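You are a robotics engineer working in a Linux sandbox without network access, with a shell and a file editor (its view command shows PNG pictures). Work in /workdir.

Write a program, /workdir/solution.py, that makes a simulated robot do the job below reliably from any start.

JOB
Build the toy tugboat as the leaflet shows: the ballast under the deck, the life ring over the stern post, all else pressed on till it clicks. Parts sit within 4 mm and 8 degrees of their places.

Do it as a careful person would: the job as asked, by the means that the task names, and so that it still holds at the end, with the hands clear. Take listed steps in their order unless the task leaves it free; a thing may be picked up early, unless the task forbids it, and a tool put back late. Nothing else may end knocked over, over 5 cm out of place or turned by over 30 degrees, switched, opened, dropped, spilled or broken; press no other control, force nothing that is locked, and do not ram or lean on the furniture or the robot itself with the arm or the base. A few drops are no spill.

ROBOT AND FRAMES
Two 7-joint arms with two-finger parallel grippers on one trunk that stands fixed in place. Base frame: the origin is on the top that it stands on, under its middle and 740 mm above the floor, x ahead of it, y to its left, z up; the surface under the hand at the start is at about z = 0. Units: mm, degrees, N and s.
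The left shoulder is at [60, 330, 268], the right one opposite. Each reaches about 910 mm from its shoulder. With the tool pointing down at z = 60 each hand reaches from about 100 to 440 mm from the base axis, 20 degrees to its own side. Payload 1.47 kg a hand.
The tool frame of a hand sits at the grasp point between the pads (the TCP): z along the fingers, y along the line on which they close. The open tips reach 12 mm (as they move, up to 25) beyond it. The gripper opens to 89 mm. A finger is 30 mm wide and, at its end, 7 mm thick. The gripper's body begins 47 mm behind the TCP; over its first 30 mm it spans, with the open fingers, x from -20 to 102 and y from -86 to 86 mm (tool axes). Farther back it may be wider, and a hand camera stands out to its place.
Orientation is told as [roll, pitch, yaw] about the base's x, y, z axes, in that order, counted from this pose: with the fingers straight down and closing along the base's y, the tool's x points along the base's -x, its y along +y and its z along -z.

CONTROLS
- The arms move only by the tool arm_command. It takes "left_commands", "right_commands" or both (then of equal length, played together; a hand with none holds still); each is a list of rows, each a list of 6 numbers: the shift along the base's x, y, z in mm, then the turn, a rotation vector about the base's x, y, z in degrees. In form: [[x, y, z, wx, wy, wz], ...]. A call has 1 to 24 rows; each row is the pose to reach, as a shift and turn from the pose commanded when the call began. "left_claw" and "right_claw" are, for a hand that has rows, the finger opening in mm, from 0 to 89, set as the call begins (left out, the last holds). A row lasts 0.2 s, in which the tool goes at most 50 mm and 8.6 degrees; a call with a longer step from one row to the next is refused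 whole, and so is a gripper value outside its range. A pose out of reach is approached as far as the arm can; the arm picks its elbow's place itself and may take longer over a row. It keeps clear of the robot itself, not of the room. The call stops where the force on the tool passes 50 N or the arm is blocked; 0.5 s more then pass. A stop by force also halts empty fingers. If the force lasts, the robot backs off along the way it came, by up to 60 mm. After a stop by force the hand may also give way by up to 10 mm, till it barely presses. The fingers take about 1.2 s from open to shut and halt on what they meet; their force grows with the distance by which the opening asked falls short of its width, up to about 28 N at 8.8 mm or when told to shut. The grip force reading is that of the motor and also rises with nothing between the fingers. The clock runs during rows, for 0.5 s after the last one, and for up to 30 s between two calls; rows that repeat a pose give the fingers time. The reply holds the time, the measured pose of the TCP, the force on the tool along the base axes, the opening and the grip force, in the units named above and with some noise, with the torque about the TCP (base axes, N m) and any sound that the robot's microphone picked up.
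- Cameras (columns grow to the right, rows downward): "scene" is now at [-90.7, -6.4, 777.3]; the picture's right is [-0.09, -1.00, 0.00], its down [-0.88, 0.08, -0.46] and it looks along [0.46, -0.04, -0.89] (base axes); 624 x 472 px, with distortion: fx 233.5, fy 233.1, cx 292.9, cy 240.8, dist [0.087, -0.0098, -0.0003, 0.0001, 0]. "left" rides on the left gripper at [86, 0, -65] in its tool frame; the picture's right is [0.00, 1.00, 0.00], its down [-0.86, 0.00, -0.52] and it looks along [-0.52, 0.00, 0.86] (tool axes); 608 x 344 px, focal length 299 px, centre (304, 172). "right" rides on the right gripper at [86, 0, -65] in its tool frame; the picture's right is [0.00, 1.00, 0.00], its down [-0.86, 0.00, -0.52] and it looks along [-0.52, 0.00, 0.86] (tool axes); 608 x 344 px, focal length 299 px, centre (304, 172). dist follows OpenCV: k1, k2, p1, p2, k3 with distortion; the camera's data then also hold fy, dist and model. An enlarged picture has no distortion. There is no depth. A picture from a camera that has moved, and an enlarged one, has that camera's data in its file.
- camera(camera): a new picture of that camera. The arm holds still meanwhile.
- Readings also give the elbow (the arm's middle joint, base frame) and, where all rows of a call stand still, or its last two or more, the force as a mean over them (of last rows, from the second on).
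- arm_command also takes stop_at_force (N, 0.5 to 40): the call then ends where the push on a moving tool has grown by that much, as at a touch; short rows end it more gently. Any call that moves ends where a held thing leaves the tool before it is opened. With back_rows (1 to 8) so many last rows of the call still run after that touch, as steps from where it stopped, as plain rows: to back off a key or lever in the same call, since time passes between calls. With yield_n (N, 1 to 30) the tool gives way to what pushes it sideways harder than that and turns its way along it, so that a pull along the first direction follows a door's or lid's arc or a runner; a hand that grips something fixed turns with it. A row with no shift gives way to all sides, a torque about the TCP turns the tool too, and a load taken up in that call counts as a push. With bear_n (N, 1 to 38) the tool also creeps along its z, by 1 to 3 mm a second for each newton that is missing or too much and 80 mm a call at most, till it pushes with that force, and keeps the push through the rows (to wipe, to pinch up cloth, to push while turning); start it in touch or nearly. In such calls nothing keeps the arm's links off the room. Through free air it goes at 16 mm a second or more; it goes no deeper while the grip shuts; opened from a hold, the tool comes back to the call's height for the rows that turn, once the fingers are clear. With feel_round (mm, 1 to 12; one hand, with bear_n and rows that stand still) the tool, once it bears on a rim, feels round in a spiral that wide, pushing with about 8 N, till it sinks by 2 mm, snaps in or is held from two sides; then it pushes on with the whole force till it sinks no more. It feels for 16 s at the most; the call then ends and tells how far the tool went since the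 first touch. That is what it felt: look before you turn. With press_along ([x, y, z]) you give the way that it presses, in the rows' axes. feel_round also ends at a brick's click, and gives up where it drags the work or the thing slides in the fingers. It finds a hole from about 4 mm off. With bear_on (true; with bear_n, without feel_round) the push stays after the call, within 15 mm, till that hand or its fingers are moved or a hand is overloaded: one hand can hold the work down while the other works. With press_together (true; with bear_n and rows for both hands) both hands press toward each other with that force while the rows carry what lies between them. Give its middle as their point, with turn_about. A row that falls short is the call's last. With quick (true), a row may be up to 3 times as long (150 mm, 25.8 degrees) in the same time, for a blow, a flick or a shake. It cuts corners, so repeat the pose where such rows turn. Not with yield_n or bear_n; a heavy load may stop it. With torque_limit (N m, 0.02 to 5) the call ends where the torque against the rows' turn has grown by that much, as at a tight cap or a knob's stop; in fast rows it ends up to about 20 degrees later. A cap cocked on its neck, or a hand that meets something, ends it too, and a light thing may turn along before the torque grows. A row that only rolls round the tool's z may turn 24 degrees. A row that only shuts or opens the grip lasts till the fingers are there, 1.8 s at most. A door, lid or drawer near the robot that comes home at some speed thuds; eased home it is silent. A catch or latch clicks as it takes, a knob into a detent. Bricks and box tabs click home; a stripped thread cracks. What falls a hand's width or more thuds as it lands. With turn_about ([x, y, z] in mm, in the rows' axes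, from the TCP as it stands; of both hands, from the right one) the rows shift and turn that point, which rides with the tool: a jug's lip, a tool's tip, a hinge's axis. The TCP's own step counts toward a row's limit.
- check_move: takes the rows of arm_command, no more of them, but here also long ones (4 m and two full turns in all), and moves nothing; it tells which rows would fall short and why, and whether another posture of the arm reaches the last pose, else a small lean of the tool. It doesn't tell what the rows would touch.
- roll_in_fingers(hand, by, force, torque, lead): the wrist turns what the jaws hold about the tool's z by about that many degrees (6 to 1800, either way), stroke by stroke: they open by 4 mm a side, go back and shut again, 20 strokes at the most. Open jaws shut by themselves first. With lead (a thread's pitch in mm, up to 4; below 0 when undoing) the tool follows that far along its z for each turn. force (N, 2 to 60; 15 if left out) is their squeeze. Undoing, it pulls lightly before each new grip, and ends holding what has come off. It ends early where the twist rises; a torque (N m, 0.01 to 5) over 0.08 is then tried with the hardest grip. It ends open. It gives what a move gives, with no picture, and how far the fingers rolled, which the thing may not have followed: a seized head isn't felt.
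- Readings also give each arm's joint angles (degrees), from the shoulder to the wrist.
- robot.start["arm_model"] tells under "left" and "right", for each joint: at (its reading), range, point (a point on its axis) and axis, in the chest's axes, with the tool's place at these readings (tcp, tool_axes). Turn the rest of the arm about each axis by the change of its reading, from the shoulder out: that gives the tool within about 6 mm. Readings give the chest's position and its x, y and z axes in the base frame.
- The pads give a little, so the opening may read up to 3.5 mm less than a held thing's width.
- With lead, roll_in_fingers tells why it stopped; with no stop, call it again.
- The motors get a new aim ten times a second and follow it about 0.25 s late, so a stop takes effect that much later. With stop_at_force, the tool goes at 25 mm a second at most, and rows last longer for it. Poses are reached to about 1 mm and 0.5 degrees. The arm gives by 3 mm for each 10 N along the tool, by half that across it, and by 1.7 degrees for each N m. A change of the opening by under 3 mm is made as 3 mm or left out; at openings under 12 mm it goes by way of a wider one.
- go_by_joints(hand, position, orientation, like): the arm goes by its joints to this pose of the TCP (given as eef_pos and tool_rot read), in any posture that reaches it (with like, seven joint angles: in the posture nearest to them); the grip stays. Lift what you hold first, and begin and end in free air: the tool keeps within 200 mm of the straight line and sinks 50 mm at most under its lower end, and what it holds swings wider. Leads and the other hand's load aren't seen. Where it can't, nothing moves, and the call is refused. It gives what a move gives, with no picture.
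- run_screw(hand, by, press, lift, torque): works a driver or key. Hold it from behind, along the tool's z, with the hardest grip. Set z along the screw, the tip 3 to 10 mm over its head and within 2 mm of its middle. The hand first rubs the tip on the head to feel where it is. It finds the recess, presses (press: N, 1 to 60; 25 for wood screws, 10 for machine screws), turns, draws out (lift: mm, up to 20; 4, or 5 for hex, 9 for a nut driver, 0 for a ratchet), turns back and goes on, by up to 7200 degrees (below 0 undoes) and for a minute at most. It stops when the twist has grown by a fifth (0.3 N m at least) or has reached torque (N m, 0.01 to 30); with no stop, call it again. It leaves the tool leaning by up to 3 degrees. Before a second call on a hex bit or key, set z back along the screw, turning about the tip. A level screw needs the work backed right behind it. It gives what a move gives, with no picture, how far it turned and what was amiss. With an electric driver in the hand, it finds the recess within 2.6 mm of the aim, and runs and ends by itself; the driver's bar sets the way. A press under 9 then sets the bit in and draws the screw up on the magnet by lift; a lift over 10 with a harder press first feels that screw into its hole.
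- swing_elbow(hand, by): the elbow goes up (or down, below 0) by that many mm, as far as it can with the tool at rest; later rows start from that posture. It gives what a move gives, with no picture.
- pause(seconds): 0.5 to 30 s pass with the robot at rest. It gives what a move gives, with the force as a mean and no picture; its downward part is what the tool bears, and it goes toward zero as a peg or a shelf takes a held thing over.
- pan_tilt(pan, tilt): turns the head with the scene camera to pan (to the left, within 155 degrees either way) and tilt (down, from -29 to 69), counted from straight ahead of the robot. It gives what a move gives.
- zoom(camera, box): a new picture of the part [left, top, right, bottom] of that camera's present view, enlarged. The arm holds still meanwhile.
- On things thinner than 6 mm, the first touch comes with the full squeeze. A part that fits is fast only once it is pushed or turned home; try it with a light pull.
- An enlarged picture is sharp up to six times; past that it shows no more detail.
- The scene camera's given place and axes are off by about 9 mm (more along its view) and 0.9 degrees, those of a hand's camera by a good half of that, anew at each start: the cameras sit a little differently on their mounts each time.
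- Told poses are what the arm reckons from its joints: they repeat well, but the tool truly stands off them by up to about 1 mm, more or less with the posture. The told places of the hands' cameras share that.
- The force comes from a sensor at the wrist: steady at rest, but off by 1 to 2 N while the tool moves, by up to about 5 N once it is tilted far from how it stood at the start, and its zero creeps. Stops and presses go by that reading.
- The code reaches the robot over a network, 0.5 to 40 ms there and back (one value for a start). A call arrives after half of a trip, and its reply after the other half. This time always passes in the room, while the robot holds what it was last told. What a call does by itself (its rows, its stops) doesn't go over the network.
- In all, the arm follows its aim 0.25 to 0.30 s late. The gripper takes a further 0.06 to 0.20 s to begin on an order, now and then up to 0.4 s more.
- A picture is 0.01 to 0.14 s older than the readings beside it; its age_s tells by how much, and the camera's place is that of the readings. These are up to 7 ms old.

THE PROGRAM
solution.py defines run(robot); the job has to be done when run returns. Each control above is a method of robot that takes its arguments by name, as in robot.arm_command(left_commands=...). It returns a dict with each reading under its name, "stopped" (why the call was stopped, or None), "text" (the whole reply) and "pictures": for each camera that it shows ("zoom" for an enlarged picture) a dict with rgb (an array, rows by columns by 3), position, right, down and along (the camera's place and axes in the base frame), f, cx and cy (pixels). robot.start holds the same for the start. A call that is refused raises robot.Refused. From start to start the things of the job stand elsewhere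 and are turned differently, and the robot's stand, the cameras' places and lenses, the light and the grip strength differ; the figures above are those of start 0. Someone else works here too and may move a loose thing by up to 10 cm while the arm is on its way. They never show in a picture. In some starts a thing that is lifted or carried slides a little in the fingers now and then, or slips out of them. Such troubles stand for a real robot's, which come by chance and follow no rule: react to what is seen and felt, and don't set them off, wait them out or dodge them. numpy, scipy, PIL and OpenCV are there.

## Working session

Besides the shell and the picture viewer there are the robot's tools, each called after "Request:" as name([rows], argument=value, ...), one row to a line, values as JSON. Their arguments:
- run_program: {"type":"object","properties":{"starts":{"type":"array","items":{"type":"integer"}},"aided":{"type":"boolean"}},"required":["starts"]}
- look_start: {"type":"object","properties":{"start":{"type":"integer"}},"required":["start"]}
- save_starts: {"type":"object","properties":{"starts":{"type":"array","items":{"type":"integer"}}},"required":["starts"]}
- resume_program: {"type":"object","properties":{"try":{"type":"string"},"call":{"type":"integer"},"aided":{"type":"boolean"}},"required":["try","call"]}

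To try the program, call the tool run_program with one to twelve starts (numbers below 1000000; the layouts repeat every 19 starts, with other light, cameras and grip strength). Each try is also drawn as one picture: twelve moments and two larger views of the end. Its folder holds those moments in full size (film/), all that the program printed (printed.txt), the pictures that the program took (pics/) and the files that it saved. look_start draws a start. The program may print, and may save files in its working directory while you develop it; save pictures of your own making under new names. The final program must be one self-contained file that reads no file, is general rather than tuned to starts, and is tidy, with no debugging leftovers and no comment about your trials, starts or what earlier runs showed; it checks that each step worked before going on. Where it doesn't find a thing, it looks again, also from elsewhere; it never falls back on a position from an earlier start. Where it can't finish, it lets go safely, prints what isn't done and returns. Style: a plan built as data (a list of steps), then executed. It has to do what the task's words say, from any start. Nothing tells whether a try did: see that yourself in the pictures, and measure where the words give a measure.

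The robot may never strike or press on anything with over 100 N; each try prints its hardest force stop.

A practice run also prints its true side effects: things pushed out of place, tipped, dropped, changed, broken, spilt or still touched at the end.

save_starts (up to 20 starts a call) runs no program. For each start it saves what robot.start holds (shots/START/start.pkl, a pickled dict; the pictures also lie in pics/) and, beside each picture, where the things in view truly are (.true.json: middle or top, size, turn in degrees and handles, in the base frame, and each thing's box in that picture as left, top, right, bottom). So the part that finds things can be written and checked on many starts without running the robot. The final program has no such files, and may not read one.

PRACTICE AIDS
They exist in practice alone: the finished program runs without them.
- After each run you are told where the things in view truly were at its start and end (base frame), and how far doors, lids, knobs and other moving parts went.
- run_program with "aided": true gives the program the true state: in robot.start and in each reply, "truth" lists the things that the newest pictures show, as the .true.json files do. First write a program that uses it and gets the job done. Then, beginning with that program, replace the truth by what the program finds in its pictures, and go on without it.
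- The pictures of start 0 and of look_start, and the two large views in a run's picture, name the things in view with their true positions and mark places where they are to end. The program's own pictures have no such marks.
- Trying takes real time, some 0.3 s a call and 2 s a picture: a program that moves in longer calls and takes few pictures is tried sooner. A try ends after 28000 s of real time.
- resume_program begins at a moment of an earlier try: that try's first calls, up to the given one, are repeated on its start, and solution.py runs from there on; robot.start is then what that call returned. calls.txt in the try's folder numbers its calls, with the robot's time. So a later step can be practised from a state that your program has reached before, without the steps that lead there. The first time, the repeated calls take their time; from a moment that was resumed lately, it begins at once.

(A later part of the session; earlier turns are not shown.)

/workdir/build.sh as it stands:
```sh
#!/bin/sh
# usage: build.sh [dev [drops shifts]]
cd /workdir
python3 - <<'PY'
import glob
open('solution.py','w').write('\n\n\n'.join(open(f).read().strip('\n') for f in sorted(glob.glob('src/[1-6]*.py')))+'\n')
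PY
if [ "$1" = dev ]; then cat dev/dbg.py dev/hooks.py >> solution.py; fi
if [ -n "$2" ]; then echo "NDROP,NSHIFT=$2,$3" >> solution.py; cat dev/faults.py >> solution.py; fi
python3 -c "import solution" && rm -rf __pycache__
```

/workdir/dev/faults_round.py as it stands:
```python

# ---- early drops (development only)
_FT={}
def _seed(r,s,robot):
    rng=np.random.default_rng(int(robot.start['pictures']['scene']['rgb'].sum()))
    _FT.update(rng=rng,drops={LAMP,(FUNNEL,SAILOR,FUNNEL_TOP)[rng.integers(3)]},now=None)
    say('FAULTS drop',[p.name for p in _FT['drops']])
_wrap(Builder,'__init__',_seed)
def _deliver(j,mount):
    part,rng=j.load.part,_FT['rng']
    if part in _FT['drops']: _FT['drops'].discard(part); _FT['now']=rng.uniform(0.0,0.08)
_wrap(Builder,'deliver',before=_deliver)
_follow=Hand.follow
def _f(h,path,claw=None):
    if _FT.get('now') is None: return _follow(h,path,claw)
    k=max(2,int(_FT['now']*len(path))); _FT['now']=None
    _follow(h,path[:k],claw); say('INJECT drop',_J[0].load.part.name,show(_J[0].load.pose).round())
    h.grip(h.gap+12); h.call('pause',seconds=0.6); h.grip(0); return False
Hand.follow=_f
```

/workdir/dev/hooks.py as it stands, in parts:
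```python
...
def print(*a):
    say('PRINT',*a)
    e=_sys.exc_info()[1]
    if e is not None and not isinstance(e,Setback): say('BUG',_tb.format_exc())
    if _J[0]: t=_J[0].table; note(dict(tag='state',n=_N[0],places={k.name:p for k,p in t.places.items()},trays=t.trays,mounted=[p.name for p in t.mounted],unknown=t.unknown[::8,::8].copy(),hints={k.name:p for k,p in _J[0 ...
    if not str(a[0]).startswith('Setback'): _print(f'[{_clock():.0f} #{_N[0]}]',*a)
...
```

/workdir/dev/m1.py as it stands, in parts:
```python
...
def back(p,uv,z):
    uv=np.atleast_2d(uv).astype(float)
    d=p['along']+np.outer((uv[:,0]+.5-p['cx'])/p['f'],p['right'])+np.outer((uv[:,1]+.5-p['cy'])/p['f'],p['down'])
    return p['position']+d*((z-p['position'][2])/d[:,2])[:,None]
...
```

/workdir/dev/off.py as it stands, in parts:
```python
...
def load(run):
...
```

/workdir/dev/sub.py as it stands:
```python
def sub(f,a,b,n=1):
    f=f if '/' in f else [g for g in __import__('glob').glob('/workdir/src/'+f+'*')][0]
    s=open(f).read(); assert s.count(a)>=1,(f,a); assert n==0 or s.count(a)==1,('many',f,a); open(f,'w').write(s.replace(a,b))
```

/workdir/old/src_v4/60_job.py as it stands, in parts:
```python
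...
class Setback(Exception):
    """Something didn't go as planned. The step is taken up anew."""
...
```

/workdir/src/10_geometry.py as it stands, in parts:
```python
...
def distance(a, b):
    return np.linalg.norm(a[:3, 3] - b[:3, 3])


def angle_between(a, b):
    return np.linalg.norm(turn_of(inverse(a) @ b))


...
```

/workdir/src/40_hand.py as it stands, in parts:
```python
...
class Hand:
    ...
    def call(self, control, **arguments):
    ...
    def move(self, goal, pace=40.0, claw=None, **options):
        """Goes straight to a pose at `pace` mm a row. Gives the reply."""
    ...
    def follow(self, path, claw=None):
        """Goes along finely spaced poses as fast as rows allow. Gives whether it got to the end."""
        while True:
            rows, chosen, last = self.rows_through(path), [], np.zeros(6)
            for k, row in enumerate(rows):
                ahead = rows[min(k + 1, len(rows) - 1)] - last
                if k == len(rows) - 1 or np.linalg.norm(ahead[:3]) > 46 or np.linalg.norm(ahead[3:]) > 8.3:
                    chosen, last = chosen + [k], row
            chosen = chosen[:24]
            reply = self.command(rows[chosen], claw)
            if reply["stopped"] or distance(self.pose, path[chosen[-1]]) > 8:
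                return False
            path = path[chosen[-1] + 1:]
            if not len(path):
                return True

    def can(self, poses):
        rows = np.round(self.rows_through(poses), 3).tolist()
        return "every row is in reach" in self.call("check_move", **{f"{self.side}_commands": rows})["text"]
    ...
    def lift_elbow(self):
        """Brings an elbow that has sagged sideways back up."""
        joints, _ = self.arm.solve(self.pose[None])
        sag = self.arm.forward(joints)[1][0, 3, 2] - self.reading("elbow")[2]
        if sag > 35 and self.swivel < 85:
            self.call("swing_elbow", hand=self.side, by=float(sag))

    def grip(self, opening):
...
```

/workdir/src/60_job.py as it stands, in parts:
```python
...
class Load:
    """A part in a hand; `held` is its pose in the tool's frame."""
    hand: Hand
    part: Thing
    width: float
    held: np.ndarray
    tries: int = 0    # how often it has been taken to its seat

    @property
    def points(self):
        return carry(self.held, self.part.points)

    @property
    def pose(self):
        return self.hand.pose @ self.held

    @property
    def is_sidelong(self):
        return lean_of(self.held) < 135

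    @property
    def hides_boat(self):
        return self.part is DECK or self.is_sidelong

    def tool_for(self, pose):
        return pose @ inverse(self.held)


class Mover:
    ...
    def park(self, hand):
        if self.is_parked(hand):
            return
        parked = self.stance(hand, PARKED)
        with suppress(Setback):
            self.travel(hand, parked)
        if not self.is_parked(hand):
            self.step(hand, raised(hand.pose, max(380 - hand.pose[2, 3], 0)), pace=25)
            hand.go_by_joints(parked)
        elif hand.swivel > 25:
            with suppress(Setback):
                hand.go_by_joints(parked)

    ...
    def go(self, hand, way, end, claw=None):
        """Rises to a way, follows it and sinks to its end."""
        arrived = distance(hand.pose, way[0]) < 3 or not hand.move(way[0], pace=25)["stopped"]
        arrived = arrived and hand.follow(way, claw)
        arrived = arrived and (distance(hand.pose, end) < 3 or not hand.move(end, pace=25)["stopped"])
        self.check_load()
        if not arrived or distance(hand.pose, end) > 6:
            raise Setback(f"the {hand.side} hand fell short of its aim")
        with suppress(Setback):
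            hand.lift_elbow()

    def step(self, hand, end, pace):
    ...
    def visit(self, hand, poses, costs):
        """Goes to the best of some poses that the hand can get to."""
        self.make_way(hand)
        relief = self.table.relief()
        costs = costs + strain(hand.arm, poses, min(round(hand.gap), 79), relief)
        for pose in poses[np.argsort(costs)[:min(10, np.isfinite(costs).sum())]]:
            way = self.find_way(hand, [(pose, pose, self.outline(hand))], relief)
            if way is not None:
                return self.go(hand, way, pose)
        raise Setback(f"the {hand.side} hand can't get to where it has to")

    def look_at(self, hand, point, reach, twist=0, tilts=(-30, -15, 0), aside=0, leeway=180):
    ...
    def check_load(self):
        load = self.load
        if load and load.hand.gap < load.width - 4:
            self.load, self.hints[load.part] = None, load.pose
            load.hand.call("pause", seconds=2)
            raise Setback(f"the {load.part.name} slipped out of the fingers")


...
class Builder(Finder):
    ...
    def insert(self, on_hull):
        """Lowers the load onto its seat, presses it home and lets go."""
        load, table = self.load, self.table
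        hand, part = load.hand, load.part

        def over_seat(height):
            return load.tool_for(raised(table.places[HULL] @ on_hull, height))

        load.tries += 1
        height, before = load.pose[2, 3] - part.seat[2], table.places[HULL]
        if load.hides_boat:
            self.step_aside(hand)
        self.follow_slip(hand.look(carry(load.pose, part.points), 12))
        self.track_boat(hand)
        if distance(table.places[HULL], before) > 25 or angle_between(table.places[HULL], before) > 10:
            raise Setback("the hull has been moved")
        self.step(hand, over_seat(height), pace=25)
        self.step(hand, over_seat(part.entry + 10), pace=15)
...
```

```bash
cd /workdir; for s in 1910; do echo "=== $s"; grep -v -E "cannot |elbow |unwound" runs/040_start$s/trace.txt | awk '/INJECT drop lamp/{f=1} f' | cut -c1-190 | head -40; done; echo === 1919; grep -v -E "cannot |elbow |unwound" runs/040_start1919/trace.txt | awk '/INJECT drop funnel top/{f=1} /MOUNTED funnel top/{f=0} f' | cut -c1-190 | tail -60
```

```text
=== 1910
[ 599.2 #424] INJECT drop lamp [ 199. -423.  130.    2.    0.]
[ 600.3 #425]     right {}  [ 201.3 -424.5  161.3] F [-0.1  0.3 -0.4] gap 28.2 ['heard: thud']
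[ 605.1 #428] PRINT Setback: the lamp slipped out of the fingers.
[ 607.0 #430]       at right [164. -33. 262. -16. -15.  -0.] [-39. -88.   7. 165.   4.  88.  12.]
[ 609.0 #432]   notice lamp[  69. -457.    8.   30.   90.]
[ 617.4 #436]       at right [ 140.  -71.  132. -130.  -15.   -0.] [-68. -62.  13. 175.   1.  77. 138.]
[ 617.4 #438]   examine lamp lead [  79. -451.    8.] -> [  78.5 -451.8    8. ] [25.3 90. ] 0.95 1 ([80.0, -452.0, 8.0], -59.0, 90)
[ 633.8 #443]       at right [122. -82.  89.  15.  28.   0.] [-42. -41. -37. 170. -24.  76.  13.]
[ 639.4 #444]     right {'stop_at_force': 3} stop [  78.2 -451.3   44.8] F [-0.1 -0.1  0. ] gap 0.0 []
[ 641.5 #445]     right {'bear_n': 4}  [  77.5 -485.6   38.4] F [ 0.1 -0.1 -0.3] gap 0.0 []
[ 641.5 #445]   drag [ -0. -35.   0.]
[ 643.3 #446] PRINT Setback: no hand can take the lamp where it lies.
[ 646.3 #449]       at right [381. -80. 350.   0.   0.   0.] [-37. -24. -34. 115. -13.  85.  12.]
[ 650.7 #452]       at right [125. -86. 262.  -0. -15.   0.] [-98. -99.   3. 166.   6.  98. -10.]
[ 652.7 #454]   notice lamp[  71. -461.    8.   30.   90.]
[ 660.3 #457]       at right [148. -89. 132. 143. -15.   0.] [ -69.  -62.  -32.  172.  -18.   78. -131.]
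[ 673.0 #465]       at right [ 149.  -73.  132. -143.  -15.   -0.] [-79. -57.  18. 173.   6.  75. 143.]
[ 673.0 #467]   examine lamp lead [  80. -455.    8.] -> [  80.3 -456.3    8. ] [39.7 90. ] 0.98 2 ([82.0, -456.0, 8.0], -61.0, 90)
[ 693.7 #473]       at right [127. -81.  89.  15.  28.  -0.] [-56. -35. -21. 170. -14.  72.   4.]
[ 699.2 #474]     right {'stop_at_force': 3} stop [  80.  -455.2   44.3] F [ 0.  -0.3  0.5] gap 0.0 []
[ 701.3 #475]     right {'bear_n': 4}  [  79.9 -490.3   37.3] F [ 0.   0.3 -0.3] gap 0.0 []
[ 701.3 #475]   drag [ -0. -35.   0.]
[ 703.1 #476] PRINT Setback: no hand can take the lamp where it lies.
[ 706.2 #479]       at right [128. -86. 262.  16. -15.   0.] [ -57. -101.  -11.  165.  -15.  101.    9.]
[ 708.2 #481]   notice lamp[  69. -459.    8.   30.   90.]
[ 714.8 #484]       at right [ 142.  -71.  131. -130.  -15.    0.] [-75. -63.  20. 175.   8.  77. 132.]
[ 714.8 #486]   examine lamp lead [  79. -453.    8.] -> [  78.5 -453.2    8. ] [118.2  90. ] 0.97 1 ([80.0, -454.0, 8.0], -62.0, 90)
[ 731.0 #491]       at right [123. -82.  89.  15.  28.  -0.] [-39. -41. -40. 170. -26.  77.  15.]
[ 736.4 #492]     right {'stop_at_force': 3} stop [  77.8 -452.    45.1] F [-0.2 -0.3  0.6] gap 0.0 []
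[ 738.6 #493]     right {'bear_n': 4}  [  77.8 -487.4   38.3] F [-0.1  0.   0.2] gap 0.0 []
[ 738.6 #493]   drag [ -0. -35.   0.]
[ 740.3 #494] PRINT Setback: no hand can take the lamp where it lies.
[ 743.1 #497]       at right [125. -86. 261.  -0. -15.  -0.] [ -55. -100.   -7.  165.  -15.  102.   27.]
[ 745.1 #499]   notice lamp[  70. -462.    8.   30.   90.]
[ 754.4 #503]       at right [149. -89. 132. 143. -15.  -0.] [ -88.  -56.  -12.  173.   -2.   75. -147.]
[ 767.3 #511]       at right [ 150.  -74.  131. -142.  -15.    0.] [-78. -56.  16. 173.   5.  75. 144.]
[ 767.3 #513]   examine lamp lead [  79. -456.    8.] -> [  79.  -456.4    8. ] [-122.6   90. ] 0.92 2 ([81.0, -457.0, 8.0], -62.0, 90)
[ 787.9 #519]       at right [127. -81.  89.  15.  28.   0.] [-53. -35. -24. 170. -16.  72.   5.]
[ 793.4 #520]     right {'stop_at_force': 3} stop [  79.  -455.4   44.6] F [0.3 0.1 0.6] gap 0.0 []
[ 795.5 #521]     right {'bear_n': 4}  [  79.3 -490.7   37.5] F [-0.1 -0.4 -0.1] gap 0.0 []
=== 1919
[ 476.0 #359] PRINT Setback: the fingers didn't get round the funnel top.
[ 480.4 #361]       at right [380. -80. 350.  -0.   0.  -0.] [-21. -30. -45. 115. -21.  87.  20.]
[ 485.9 #364]       at right [175.  10. 262.  -0. -15.   0.] [-27. -90.  15. 164.  24.  93. -31.]
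[ 487.4 #366]   notice funnel top[ 201. -356.    4.    0.    0.]
[ 490.5 #368]       at right [147. -11. 138.   0.  -0.   0.] [-34. -85.  25. 180.  25.  86. -23.]
[ 496.0 #372]       at right [166. -18. 135. 142. -15.  -0.] [ -20.  -50.   -8.  170.    2.   72. -150.]
[ 506.1 #377]       at right [ 165.   -3.  135. -142.  -15.   -0.] [ 17. -51. -12. 170. -15.  75. 162.]
[ 506.1 #379]   examine funnel top lead [ 201. -356.   11.] -> [ 201.8 -355.9   11.2] [-0.4  0. ] 0.93 3 ([201.0, -356.0, 11.0], 14.0, 180)
[ 506.1 #381] == funnel top right [147. -10.  34.  -5.  14.  -0.] w 25.4 top 135.0
[ 521.2 #384]       at right [147. -11.  94.  -5.  14.  -0.] [ -1. -50. -13. 176. -10.  67.  11.]
[ 521.2 #386]   locate funnel top [ 202.4  -356.01    4.2    -0.37    0.  ] 0.9 ([201.0, -356.0, 11.0], 14.0, 180)
[ 531.2 #392]   held funnel top [ 202.34 -356.65   -0.37] [0.94, 0.86] gap 25.3
[ 536.0 #395]       at right [342.  65. 147.  -1.  14.   0.] [ 44.  -8.  20. 137.   3.  64.  -2.]
[ 536.0 #395]   insert funnel top [343.  65. 117.  -1.  14.  -0.] [ 44.  -8.  20. 137.   3.  64.  -2.]
[ 536.0 #396]   slip funnel top [-0.    0.    0.03  0.   -0.    0.  ] 0.88
[ 536.0 #397]   hull [205.69 -53.81 -86.17] [0.93] ([205.0, -56.0, 33.0], -86.0, 0)
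[ 540.2 #400]   slip funnel top [ 0.   -0.   -0.07  0.   -0.    0.  ] 0.88
[ 540.2 #400]   hull [205.76 -53.51 -86.29] [0.97] ([205.0, -56.0, 33.0], -86.0, 0)
[ 540.2 #400]   offset funnel top [-0.6 -0.9 16.3]
[ 545.5 #402]     right {'stop_at_force': 3} stop [204.8 -18.1 122.7] F [ 0.3  0.5 -0.8] gap 25.3 []
[ 545.5 #403]   slip funnel top [-0.  0.  0.  0. -0.  0.] 0.9
[ 545.5 #403]   hull [205.56 -53.75 -86.1 ] [0.94] ([205.0, -56.0, 33.0], -86.0, 0)
[ 545.5 #403]   offset funnel top [ 0.9 -0.   5.7]
[ 551.6 #404]     right {'stop_at_force': 10}  [204.3 -19.2 121.3] F [ 0.3  1.  -0.9] gap 25.3 []
[ 553.6 #405]     right {'stop_at_force': 3} stop [204.4 -18.3 117.2] F [ 0.3  0.5 -0.5] gap 25.3 []
[ 553.6 #406]   slip funnel top [ 0.   -0.    0.03  0.   -0.    0.  ] 0.88
[ 553.6 #406]   hull [205.48 -54.22 -86.03] [0.97] ([205.0, -56.0, 33.0], -86.0, 0)
[ 553.6 #406]   offset funnel top [ 1.1 -0.2  0.2]
[ 556.7 #407]     right {'bear_n': 18}  [204.7 -17.9 116.6] F [-2.  -0.3 16.6] gap 25.3 []
[ 558.1 #408]     right {'bear_n': 24}  [205.  -17.8 115.7] F [-1.8 -0.6 23. ] gap 24.9 []
[ 559.4 #409]     right {'bear_n': 28}  [204.9 -17.6 114.8] F [-1.  -2.4 26.6] gap 24.9 []
[ 560.7 #410]     right {'bear_n': 2}  [203.8 -19.5 115.2] F [1.  1.9 1.6] gap 24.9 []
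[ 563.0 #413]   hull [204.75 -54.76 -85.78] [0.91] ([204.0, -57.0, 33.0], -86.0, 0)
[ 563.0 #413]   seat funnel top [ -1.6   1.    1.5  -0.    0.  165. ] 0.81 ([201.0, -24.0, 94.0], 98.0, 180)
[ 563.0 #413]   top press funnel top
[ 566.3 #416]       at right [338.  65. 170.  -0.   0.  -0.] [ 46. -23.  19. 148.   9.  54.  -7.]
[ 566.3 #417]   hull [204.47 -55.27 -85.7 ] [0.87] ([204.0, -57.0, 33.0], -86.0, 0)
[ 566.3 #417]   seat funnel top [ -0.87   0.56   1.5    0.    -0.   165.  ] 0.84 ([201.0, -24.0, 94.0], 98.0, 180)
[ 570.9 #419]     right {'stop_at_force': 3} stop [202.1 -23.6 125.7] F [ 0.1  0.3 -0.1] gap 0.0 []
[ 572.2 #420]     right {'bear_n': 19}  [202.2 -23.2 125.4] F [-0.7 -1.8 19.1] gap 0.0 []
[ 573.6 #421]     right {'bear_n': 28}  [202.2 -23.1 125.3] F [-1.1 -2.8 26.8] gap 0.0 []
[ 574.9 #422]     right {'bear_n': 35}  [202.3 -23.2 125.3] F [-2.2 -2.9 35.9] gap 0.0 []
[ 576.2 #423]     right {}  [202.2 -23.2 125.3] F [-1.5 -1.4 36.9] gap 0.0 []
[ 577.5 #424]     right {}  [202.1 -23.3 125.3] F [-1.  -0.8 39.9] gap 0.0 []
[ 578.9 #425]     right {'bear_n': 1}  [200.5 -26.1 125.6] F [0.3 0.9 3.5] gap 0.0 []
[ 580.0 #427]   hull [203.69 -56.89 -85.81] [0.9] ([203.0, -59.0, 33.0], -86.0, 0)
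[ 580.0 #427]   seat funnel top [ -1.01   0.71   1.5   -0.    -0.   165.  ] 0.76 ([200.0, -25.0, 94.0], 98.0, 180)
[ 580.0 #427]   top press funnel top
[ 582.5 #430]       at right [336.  65. 171.   0.  -0.   0.] [ 46. -23.  19. 149.  10.  54.  -8.]
[ 582.5 #431]   hull [203.37 -57.04 -85.72] [0.9] ([203.0, -59.0, 33.0], -86.0, 0)
[ 582.5 #431]   seat funnel top [ -0.94   0.6    1.5   -0.    -0.   165.  ] 0.79 ([200.0, -25.0, 94.0], 98.0, 180)
[ 587.5 #433]     right {'stop_at_force': 3} stop [200.9 -24.9 125.8] F [0.2 0.4 0. ] gap 0.0 []
[ 588.8 #434]     right {'bear_n': 20}  [201.1 -24.6 125.6] F [-2.3 -2.  19.6] gap 0.0 []
[ 590.2 #435]     right {'bear_n': 28}  [200.9 -24.6 125.5] F [-0.9 -2.8 26.7] gap 0.0 []
[ 591.5 #436]     right {'bear_n': 36}  [201.  -24.6 125.4] F [-2.2 -3.1 35.7] gap 0.0 []
[ 592.8 #437]     right {}  [200.9 -24.5 125.4] F [-0.8 -3.2 37.2] gap 0.0 []
[ 594.1 #438]     right {}  [200.8 -24.7 125.4] F [-0.6 -0.6 39.4] gap 0.0 []
[ 595.5 #439]     right {'bear_n': 2}  [199.1 -27.5 125.8] F [0.7 0.9 2.6] gap 0.0 []
[ 596.6 #441]   hull [202.01 -59.1  -85.73] [0.92] ([202.0, -61.0, 33.0], -86.0, 0)
[ 596.6 #441]   seat funnel top [ -0.88   0.6    1.5   -0.    -0.   165.  ] 0.78 ([199.0, -28.0, 94.0], 98.0, 180)
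```

```bash
cd /workdir; python3 - <<'E'
import glob,os,re,collections
n=0;c=collections.Counter(); seen=set()
for d in sorted(glob.glob('runs/*_start*')):
    t=''
    for f in('trace.txt','printed.txt'):
        if os.path.exists(d+'/'+f): t=open(d+'/'+f).read(); break
    if 'INJECT' in t or 'FAULTS' in t: continue
    full='built' in t or 'MOUNTED lamp' in t
    s=int(d.split('start')[1])
    m=re.findall(r'the ([a-z ]+) slipped out',t)
    if full: n+=1; seen.add(s)
    if m: print(d,m)
print(n,len(seen))
E
grep -l "leant on" runs/*/trace.txt | tr '\n' ' '
```

```text
runs/019_start73 ['ballast']
runs/026_start111 ['ballast', 'ballast']
runs/026_start9 ['ballast']
runs/027_start1902 ['ballast', 'deck']
runs/027_start1912 ['ballast', 'deck']
runs/034_start1906 ['ballast']
59 52
runs/019_start74/trace.txt runs/023_start93/trace.txt runs/036_start1922/trace.txt runs/040_start1922/trace.txt runs/040_start1927/trace.txt 
```

```bash
cd /workdir; for r in 019_start74 023_start93 036_start1922; do echo == $r; grep -n -B6 -A2 -m2 "leant on" runs/$r/trace.txt | cut -c1-260; done; cat src/38_arm.py
```

```text
== 019_start74
279-[ 615.0 #428]   offset lamp [ 0.8 -0.2  2.1]
280-[ 617.4 #429]     right {'bear_n': 18}  [188.9 150.8 138.2] F [ 0.9 -0.7 16.9] gap 16.0 []
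281-[ 619.0 #430]     right {'bear_n': 24}  [188.6 150.4 136.9] F [ 0.7 -0.8 22.4] gap 16.0 ['heard: snap']
282-[ 620.6 #431]     right {'bear_n': 2}  [188.9 149.7 137.2] F [0.2 1.8 2.3] gap 16.0 []
283-[ 624.1 #433] MOUNTED lamp
284-[ 625.8 #435]       at right [555.  73. 196. -14.  15.   0.] [ 37.  40.  50.  78. -23.  89.  29.]
285:[ 627.8 #436]     right {}  [230.4 196.7 191.2] F [ 6.5 -4.5 -6.1] gap 86.8 ['the left upper arm leant on something, up to 9 N']
286-[ 627.8 #437]   hull [ 199.6   156.52 -149.66] [0.93] ([198.0, 155.0, 33.0], -150.0, 0)
287:[ 631.8 #439]     right {}  [242.6 145.9 200.6] F [ 0.1  0.1 -0.5] gap 88.7 ['the left upper arm leant on something, up to 9 N']
288-[ 632.8 #440]       at right [508.  68. 197. -84.  15.   0.] [ 19.  15.  47. 110.   5.  62.  78.]
289-[ 632.8 #441]   hull [ 199.84  156.41 -149.69] [0.95] ([198.0, 155.0, 33.0], -150.0, 0)
== 023_start93
381-[ 941.6 #634]     right {'bear_n': 25}  [186.1 153.9 138. ] F [ 1.1 -1.  23.8] gap 16.0 []
382-[ 943.0 #635]     right {'bear_n': 30}  [186.2 153.7 134.2] F [ 1.9 -2.1 27.1] gap 16.0 ['heard: snap']
383-[ 944.4 #636]     right {'bear_n': 3}  [186.4 152.4 134.4] F [0.  0.3 3.4] gap 16.0 []
384-[ 946.5 #638] MOUNTED lamp
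385-[ 947.9 #640]       at right [556.  73. 196. -14.  15.  -0.] [ 38.  40.  50.  78. -24.  89.  28.]
386-[ 949.7 #642]   hull [ 196.92  157.48 -150.89] [0.95] ([196.0, 157.0, 33.0], -151.0, 0)
387:[ 953.0 #644]     right {}  [244.8 143.8 197.5] F [ 0.7 -0.5  1. ] gap 88.4 ['the left upper arm leant on something, up to 4 N']
388-[ 953.0 #644]       at right [509.  69. 197. -84.  15.   0.] [ 20.  15.  47. 109.   4.  62.  79.]
389-[ 953.0 #645]   hull [ 197.38  157.23 -150.98] [0.94] ([196.0, 157.0, 33.0], -151.0, 0)
== 036_start1922
322-[ 863.8 #579]     cannot right 10 right hand would fall short: row 1 (row 1: the arm is stretched; short by 62.0 mm and 0.0 degrees; another posture of the arm reaches the last pose)
323-[ 863.8 #580]     cannot right 10 right hand would fall short: row 1 (row 1: the arm is stretched; short by 62.0 mm and 0.0 degrees; another posture of the arm reaches the last pose)
324-[ 863.8 #581]     cannot right 10 right hand would fall short: row 1, 2, 4, 5, 6, 7, 8, 9, 10 (row 1: the arm is stretched; short by 62.0 mm and 0.0 degrees; another posture of the arm reaches the last po
325-[ 863.8 #582]     cannot right 10 right hand would fall short: row 1 (row 1: the arm is stretched; short by 62.0 mm and 0.0 degrees; another posture of the arm reaches the last pose)
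326-[ 863.8 #583]     cannot right 10 right hand would fall short: row 1 (row 1: the arm is stretched; short by 62.0 mm and 0.0 degrees; another posture of the arm reaches the last pose)
327-[ 863.8 #584]     cannot right 10 right hand would fall short: row 1 (row 1: the arm is stretched; short by 62.0 mm and 0.0 degrees; another posture of the arm reaches the last pose)
328:[ 878.3 #586]     right {'stop_at_force': 3} stop [291.5  11.5  99.1] F [0.8 0.2 1.8] gap 15.6 ['the right forearm leant on something, up to 5 N']
329-[ 880.5 #588] PRINT Setback: there was no way on with the lamp.
330-[ 880.5 #589]     cannot right 10 right hand would fall short: row 1 (row 1: the arm is stretched; short by 45.0 mm and 0.0 degrees; another posture of the arm reaches the last pose)


# ---------------------------------------------------------------- what an arm can reach

OUTWARD = np.diag([1.0, -1.0, -1.0])


def wrap(angles):
    return (np.asarray(angles) + 180.0) % 360.0 - 180.0


class Arm:
    """An arm's joints. A stance is a pose of its tool told round its foot: radius, bearing and height of
    the TCP, then twist (0: the camera outermost), tilt (above 0: the camera dips) and roll."""

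    def __init__(self, start, side):
        model = start["arm_model"][side]
        chest, tool = frame(start["chest position"]), frame(model["tcp"])
        chest[:3, :3], tool[:3, :3] = np.transpose(start["chest axes"]), np.transpose(model["tool_axes"])
        self.at, self.limits = np.array(model["at"]), np.array(model["range"])
        self.points, self.axes = carry(chest, model["point"]), unit(np.array(model["axis"]) @ chest[:3, :3].T)
        self.tool, self.foot = chest @ tool, self.points[0] * [1, 1, 0]

    def poses(self, stances):
        radius, bearing, height, twist, tilt, roll = np.moveaxis(np.asarray(stances, float), -1, 0)
        poses = np.tile(np.eye(4), np.shape(radius) + (1, 1))
        angles = np.stack([bearing + twist, tilt, roll], -1)
        poses[..., :3, :3] = Rotation.from_euler("ZYX", angles, degrees=True).as_matrix() @ OUTWARD
        poses[..., :3, 3] = self.foot + np.stack(
            [radius * np.cos(np.radians(bearing)), radius * np.sin(np.radians(bearing)), height], -1)
        return poses

    def poses_at(self, point, tilts):
        """The tool's poses at a point, with every twist and some tilts."""
        radius, bearing, height = self.stances(frame(point))[:3]
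        return self.poses(grid([radius], [bearing], [height], range(-150, 151, 15), tilts, [0]))

    def stances(self, poses):
        x, y, height = np.moveaxis(poses[..., :3, 3] - self.foot, -1, 0)
        axes = np.moveaxis(poses[..., :3, :3] @ OUTWARD, (-2, -1), (0, 1))
        yaw, tilt, roll = np.degrees([np.arctan2(axes[1, 0], axes[0, 0]), -np.arcsin(np.clip(axes[2, 0], -1, 1)),
                                      np.arctan2(axes[2, 1], axes[2, 2])])
        bearing = np.degrees(np.arctan2(y, x))
        return np.stack([np.hypot(x, y), bearing, height, wrap(yaw - bearing), tilt, roll], -1)

    def forward(self, joints):
        """The tool's poses, and the joints' points and axes, for rows of joint angles."""
        link, points, axes = np.tile(np.eye(4), (len(joints), 1, 1)), [], []
        for angle, point, axis in zip((joints - self.at).T, self.points, self.axes):
            points.append(link[:, :3, :3] @ point + link[:, :3, 3])
            axes.append(link[:, :3, :3] @ axis)
            step = np.tile(np.eye(4), (len(joints), 1, 1))
            step[:, :3, :3] = Rotation.from_rotvec(np.outer(angle, axis), degrees=True).as_matrix()
            step[:, :3, 3] = point - step[:, :3, :3] @ point
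            link = link @ step
        return link @ self.tool, np.stack(points, 1), np.stack(axes, 1)

    def forearm(self, joints):
        """Points along the middle of the arm, from the elbow to the flange."""
        points = self.forward(joints)[1]
        return np.concatenate([np.linspace(points[:, k], points[:, k + 1], 6, axis=1) for k in (3, 5)], 1)

    def solve(self, poses):
        """Joint angles with the elbow up for tool poses, and by how much they fall short."""
        radius, bearing, _, twist, _, _ = self.stances(poses).T
        way, out = self.axes[0, 2], np.clip((radius - 200) / 500, 0, 1)
        joints = np.c_[way * bearing, 85 * out - 20, 0 * out, 175 - 125 * out, 0 * out, 5 + 60 * out, -way * twist]
        for _ in range(30):
            tools, points, axes = self.forward(joints)
            turns = Rotation.from_matrix(poses[:, :3, :3] @ tools[:, :3, :3].transpose(0, 2, 1)).as_rotvec()
            errors = np.c_[poses[:, :3, 3] - tools[:, :3, 3], 300 * turns]
            rates = np.concatenate([np.cross(axes, tools[:, None, :3, 3] - points), 300 * axes], 2)
            rates *= np.array([1, 1, 0.5, 1, 1, 1, 1])[:, None]
            steps = rates @ np.linalg.solve(rates.transpose(0, 2, 1) @ rates + 400 * np.eye(6), errors[..., None])
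            steps = np.degrees(steps[..., 0]) * [1, 1, 0.5, 1, 1, 1, 1]
            steps /= np.maximum(np.abs(steps).max(1, keepdims=True) / 20, 1)
            joints = np.clip(joints + steps, *self.limits.T)
        return joints, np.linalg.norm(errors, axis=1)
```

```bash
cd /workdir; grep -n "follow\|lift_elbow\|'go'\|deliver" dev/hooks.py dev/dbg.py dev/faults*.py; python3 - <<'E'
exec(open('dev/sub.py').read())
sub('40','''        """Goes along finely spaced poses as fast as rows allow. Gives whether it got to the end."""''',
'''        """Goes along finely spaced poses, keeping the elbow up. Gives whether it got to the end."""''')
sub('40','''            chosen = chosen[:24]
''','''            chosen = chosen[:10]
''')
sub('40','''            if not len(path):
                return True

    def can''','''            if not len(path):
                return True
            self.lift_elbow()

    def can''')
sub('40','''            self.call("swing_elbow", hand=self.side, by=float(sag))
''','''            with suppress(Setback):
                self.call("swing_elbow", hand=self.side, by=float(sag))
''')
sub('60','''        """Rises to a way, follows it and sinks to its end."""
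        arrived = distance(hand.pose, way[0]) < 3 or not hand.move(way[0], pace=25)["stopped"]
        arrived = arrived and hand.follow(way, claw)
        arrived = arrived and (distance(hand.pose, end) < 3 or not hand.move(end, pace=25)["stopped"])
        self.check_load()
        if not arrived or distance(hand.pose, end) > 6:
            raise Setback(f"the {hand.side} hand fell short of its aim")
        with suppress(Setback):
            hand.lift_elbow()
''','''        """Rises to a way, follows it and sinks to its end. Where the way is barred, it goes back."""
        arrived = distance(hand.pose, way[0]) < 3 or not hand.move(way[0], pace=25)["stopped"]
        if arrived and not hand.follow(way, claw):
            self.check_load()
            here = np.argmin([distance(hand.pose, pose) + angle_between(hand.pose, pose) for pose in way])
            hand.follow(way[here::-1])
            arrived = False
        arrived = arrived and (distance(hand.pose, end) < 3 or not hand.move(end, pace=25)["stopped"])
        self.check_load()
        if not arrived or distance(hand.pose, end) > 6:
            raise Setback(f"the {hand.side} hand fell short of its aim")
        hand.lift_elbow()
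''')
sub('60','''        load.tries += 1
''','')
sub('60','''    tries: int = 0    # how often it has been taken to its seat
''','''    tries: int = 0    # how often the hand has set out with it
''')
sub('60','''                if way is not None:
                    self.go(hand, way, end)
''','''                if way is not None:
                    load.tries += 1
                    self.go(hand, way, end)
''')
E
sed -n '/def deliver/,/def release/p' src/60_job.py
```

```text
dev/hooks.py:87:_wrap(Builder,'go',lambda r,j,h,*a,**k:say('      at',h.side,h.arm.stances(h.pose).round(),h.joints.round()))
dev/hooks.py:91:_wrap(Hand,'lift_elbow',lambda r,h:_P['n']<_N[0] and say('  elbow',h.side,_P['j'],h.joints.round(),round(distance(h.pose,_P['p']),1),round(_clock()-_P['t'],1)),lambda h:_P.update(j=h.joints.round(),n=_N[0],p=h.pose,t=_clock()))
dev/faults.py:10:def _deliver(j,mount):
dev/faults.py:16:_wrap(Builder,'deliver',before=_deliver)
dev/faults.py:17:_follow=Hand.follow
dev/faults.py:19:    if _FT.get('now') is None: return _follow(h,path,claw)
dev/faults.py:21:    _follow(h,path[:k],claw); say('INJECT drop',_J[0].load.part.name,show(_J[0].load.pose).round())
dev/faults.py:23:Hand.follow=_f
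dev/faults_early.py:9:def _deliver(j,mount):
dev/faults_early.py:12:_wrap(Builder,'deliver',before=_deliver)
dev/faults_early.py:13:_follow=Hand.follow
dev/faults_early.py:15:    if _FT.get('now') is None: return _follow(h,path,claw)
dev/faults_early.py:17:    _follow(h,path[:k],claw); say('INJECT drop',_J[0].load.part.name,show(_J[0].load.pose).round())
dev/faults_early.py:19:Hand.follow=_f
dev/faults_round.py:9:def _deliver(j,mount):
dev/faults_round.py:12:_wrap(Builder,'deliver',before=_deliver)
dev/faults_round.py:13:_follow=Hand.follow
dev/faults_round.py:15:    if _FT.get('now') is None: return _follow(h,path,claw)
dev/faults_round.py:17:    _follow(h,path[:k],claw); say('INJECT drop',_J[0].load.part.name,show(_J[0].load.pose).round())
dev/faults_round.py:19:Hand.follow=_f
    def deliver(self, mount):
        """Takes the load to its seat; failing that, to a free spot."""
        load, table = self.load, self.table
        hand, part, relief = load.hand, load.part, table.relief()
        grasp = Grasp(inverse(load.held), load.width, 0)
        for goals, prospects, steepest in self.goal_sets(part, load.pose, mount and load.tries < 3, relief):
            options = transfers(hand.arm, [grasp], barred([grasp], steepest + 3), goals, prospects, relief)
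            for _, _, goal in sorted(options, key=lambda option: option[0])[:8]:
                end = load.tool_for(self.above(part, goal))
                way = self.find_way(hand, [(end, load.tool_for(goal), self.outline(hand, load.width))], relief)
                if way is not None:
                    load.tries += 1
                    self.go(hand, way, end)
                    seated = distance(goal, table.seat(part)) < 1
                    return self.insert(inverse(table.places[HULL]) @ goal) if seated else self.put_down(goal)
        self.release()
        raise Setback(f"there was no way on with the {part.name}")

    def release(self):
```

```bash
cd /workdir; ./build.sh; python3 dev/lint.py; ./build.sh dev && cat dev/faults_round.py >> solution.py; python3 -c "import solution"; rm -rf __pycache__
```

```text
unused def run
undefined set()
```

Request:
run_program(starts=[1922,1927,1926,1917], aided=true)

```text
start 1922: the program ran to its end; ended at 1550 s after 1193 calls; force stops 0; side effects: none; picture: runs/041_start1922/film.png
truly, at the start (base frame, mm): tugboat hull middle [229.0, -81.0, 33.0], turned 96.0 degrees; ballast block middle [211.0, 270.0, 13.0], turned -91.0 degrees; life ring middle [209.0, 193.0, 9.0], turned -91.0 degrees; tugboat deck middle [289.0, 204.0, 15.0], turned -91.0 degrees; tugboat cabin middle [294.0, -306.0, 20.0], turned -93.0 degrees; wheelhouse middle [289.0, -380.0, 19.0], turned -93.0 degrees; wheelhouse roof middle [285.0, -452.0, 13.0], turned -93.0 degrees; roof lamp middle [203.0, -445.0, 15.0], turned -93.0 degrees; tugboat funnel middle [212.0, -301.0, 29.0], turned -93.0 degrees; funnel top middle [207.0, -373.0, 11.0], turned -93.0 degrees; toy sailor middle [208.0, 133.0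, 22.0], turned -91.0 degrees; tugboat leaflet middle [494.0, -56.0, 133.0], turned -90.0 degrees
truly, at the end (base frame, mm): tugboat hull middle [223.0, -86.0, 33.0], turned 96.0 degrees; life ring middle [230.0, -152.0, 50.0], turned -86.0 degrees; tugboat deck middle [224.0, -89.0, 47.0], turned 96.0 degrees; tugboat cabin middle [222.0, -76.0, 61.0], turned -84.0 degrees; wheelhouse middle [222.0, -76.0, 86.0], turned 96.0 degrees; wheelhouse roof middle [222.0, -76.0, 104.0], turned 96.0 degrees; roof lamp middle [65.0, -538.0, 8.0], turned -95.0 degrees; tugboat funnel middle [227.0, -120.0, 70.0], turned -58.0 degrees; funnel top middle [227.0, -120.0, 94.0], turned 177.0 degrees; toy sailor middle [218.0, -31.0, 63.0], turned 96.0 degrees; yellow t-shirt middle [309.0, 449.0, 42.0], its own corners (two of the hem, then the upper outer ends) [[309.0, 523.0, 5.0], [323.0, 450.0, 5.0], [216.0, 396.0, 5.0], [394.0, 499.0, 5.0]], the middle of its top edge [300.0, 370.0, 11.0], 19% lying open
[1550 #1193] Gave up at the step 'mount'. Not on the boat: lamp.

start 1927: the program ran to its end; ended at 1579 s after 1249 calls; force stops 0; side effects: none; picture: runs/041_start1927/film.png
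truly, at the start (base frame, mm): tugboat hull middle [258.0, -112.0, 33.0], turned 1.0 degrees; ballast block middle [258.0, 285.0, 13.0], turned -87.0 degrees; life ring middle [262.0, 208.0, 9.0], turned -87.0 degrees; tugboat deck middle [341.0, 225.0, 15.0], turned -87.0 degrees; tugboat cabin middle [339.0, -269.0, 20.0], turned -89.0 degrees; wheelhouse middle [341.0, -343.0, 19.0], turned -89.0 degrees; wheelhouse roof middle [342.0, -415.0, 13.0], turned -89.0 degrees; tugboat funnel middle [257.0, -271.0, 29.0], turned -89.0 degrees; funnel top middle [259.0, -343.0, 11.0], turned -89.0 degrees; toy sailor middle [266.0, 148.0, 22.0], turned -87.0 degrees; tugboat leaflet middle [509.0, -152.0, 133.0], turned -91.0 degrees; cabin tray middle [301.0, -342.0, 6.0], turned -89.0 degrees; deck tray middle [304.0, 222.0, 6.0], turned -87.0 degrees
truly, at the end (base frame, mm): tugboat hull middle [255.0, -112.0, 33.0], turned 0.0 degrees; life ring middle [188.0, -111.0, 50.0], turned -147.0 degrees; tugboat deck middle [252.0, -112.0, 47.0], turned 0.0 degrees; tugboat cabin middle [265.0, -112.0, 61.0], turned 180.0 degrees; wheelhouse middle [265.0, -112.0, 86.0], turned 0.0 degrees; wheelhouse roof middle [265.0, -112.0, 104.0], turned 0.0 degrees; roof lamp middle [135.0, -346.0, 8.0], turned -59.0 degrees; tugboat funnel middle [221.0, -112.0, 70.0], turned 29.0 degrees; funnel top middle [221.0, -112.0, 94.0], turned -29.0 degrees; toy sailor middle [311.0, -112.0, 63.0], turned 1.0 degrees; yellow t-shirt middle [359.0, 499.0, 42.0], its own corners (two of the hem, then the upper outer ends) [[359.0, 573.0, 5.0], [373.0, 500.0, 5.0], [266.0, 446.0, 5.0], [444.0, 549.0, 5.0]], the middle of its top edge [350.0, 420.0, 11.0], 19% lying open; small washing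 basket middle [360.0, 500.0, 43.0], turned 180.0 degrees
[1579 #1249] Gave up at the step 'mount'. Not on the boat: lamp.

start 1926: the program ran to its end; ended at 825 s after 603 calls; force stops 0; side effects: none; picture: runs/041_start1926/film.png
truly, at the start (base frame, mm): tugboat hull middle [267.0, -94.0, 33.0], turned -173.0 degrees; ballast block middle [259.0, 285.0, 13.0], turned -98.0 degrees; life ring middle [248.0, 209.0, 9.0], turned -98.0 degrees; tugboat deck middle [329.0, 211.0, 15.0], turned -98.0 degrees; tugboat cabin middle [331.0, -267.0, 20.0], turned -89.0 degrees; wheelhouse middle [332.0, -341.0, 19.0], turned -89.0 degrees; wheelhouse roof middle [333.0, -413.0, 13.0], turned -89.0 degrees; tugboat funnel middle [249.0, -268.0, 29.0], turned -89.0 degrees; funnel top middle [250.0, -340.0, 11.0], turned -89.0 degrees; toy sailor middle [240.0, 150.0, 22.0], turned -98.0 degrees; tugboat leaflet middle [532.0, -163.0, 133.0], turned -90.0 degrees; cabin tray middle [292.0, -340.0, 6.0], turned -89.0 degrees; deck tray middle [292.0, 215.0, 6.0], turned -98.0 degrees
truly, at the end (base frame, mm): tugboat hull middle [266.0, -97.0, 33.0], turned -173.0 degrees; life ring middle [332.0, -90.0, 50.0], turned -152.0 degrees; tugboat deck middle [269.0, -97.0, 47.0], turned -173.0 degrees; tugboat cabin middle [256.0, -99.0, 61.0], turned -173.0 degrees; wheelhouse middle [256.0, -99.0, 86.0], turned 7.0 degrees; wheelhouse roof middle [256.0, -99.0, 104.0], turned 7.0 degrees; roof lamp middle [256.0, -99.0, 117.0], turned 113.0 degrees; tugboat funnel middle [300.0, -94.0, 70.0], turned -55.0 degrees; funnel top middle [300.0, -94.0, 94.0], turned -53.0 degrees; toy sailor middle [210.0, -104.0, 63.0], turned -175.0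 degrees; yellow t-shirt middle [359.0, 500.0, 42.0], its own corners (two of the hem, then the upper outer ends) [[359.0, 573.0, 5.0], [373.0, 500.0, 5.0], [265.0, 446.0, 5.0], [444.0, 549.0, 5.0]], the middle of its top edge [350.0, 420.0, 11.0], 19% lying open; small washing basket middle [360.0, 500.0, 43.0], turned -180.0 degrees
[824 #603] The tugboat is built.

start 1917: the program ran to its end; ended at 762 s after 642 calls; force stops 0; side effects: none; picture: runs/041_start1917/film.png
truly, at the start (base frame, mm): tugboat hull middle [202.0, 153.0, 33.0], turned -152.0 degrees; ballast block middle [201.0, 477.0, 13.0], turned -93.0 degrees; life ring middle [198.0, 400.0, 9.0], turned -93.0 degrees; tugboat deck middle [278.0, 409.0, 15.0], turned -93.0 degrees; tugboat cabin middle [265.0, -107.0, 20.0], turned -93.0 degrees; wheelhouse middle [261.0, -181.0, 19.0], turned -93.0 degrees; wheelhouse roof middle [258.0, -253.0, 13.0], turned -93.0 degrees; roof lamp middle [176.0, -247.0, 15.0], turned -93.0 degrees; tugboat funnel middle [183.0, -103.0, 29.0], turned -93.0 degrees; funnel top middle [180.0, -175.0, 11.0], turned -93.0 degrees; toy sailor middle [195.0, 340.0, 22.0], turned -93.0 degrees; tugboat leaflet middle [495.0, 147.0, 133.0], turned -91.0 degrees; yellow t-shirt middle [309.0, 650.0, 42.0], its own corners (two of the hem, then the upper outer ends) [[308.0, 723.0, 5.0], [323.0, 650.0, 5.0], [215.0, 596.0, 5.0], [394.0, 699.0, 5.0]], the middle of its top edge [300.0, 570.0, 11.0], 19% lying open; small washing basket middle [310.0, 650.0, 43.0], turned -180.0 degrees; deck tray middle [240.0, 410.0, 6.0], turned -93.0 degrees
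truly, at the end (base frame, mm): tugboat hull middle [201.0, 156.0, 33.0], turned -151.0 degrees; life ring middle [259.0, 188.0, 50.0], turned -93.0 degrees; tugboat deck middle [204.0, 158.0, 47.0], turned -151.0 degrees; tugboat cabin middle [193.0, 151.0, 61.0], turned -150.0 degrees; wheelhouse middle [193.0, 151.0, 86.0], turned 30.0 degrees; wheelhouse roof middle [193.0, 151.0, 104.0], turned 30.0 degrees; roof lamp middle [193.0, 151.0, 117.0], turned 100.0 degrees; tugboat funnel middle [231.0, 173.0, 70.0], turned -84.0 degrees; funnel top middle [231.0, 173.0, 94.0], turned -63.0 degrees; toy sailor middle [153.0, 129.0, 63.0], turned -150.0 degrees; tugboat leaflet middle [495.0, 147.0, 133.0], turned -91.0 degrees; deck tray middle [240.0, 410.0, 6.0], turned -93.0 degrees; small washing basket middle [310.0, 650.0, 43.0], turned -180.0 degrees; cabin tray middle [222.0, -177.0, 6.0], turned -93.0 degrees
[762 #642] Gave up at the step 'clear'. Not on the boat: nothing.
```

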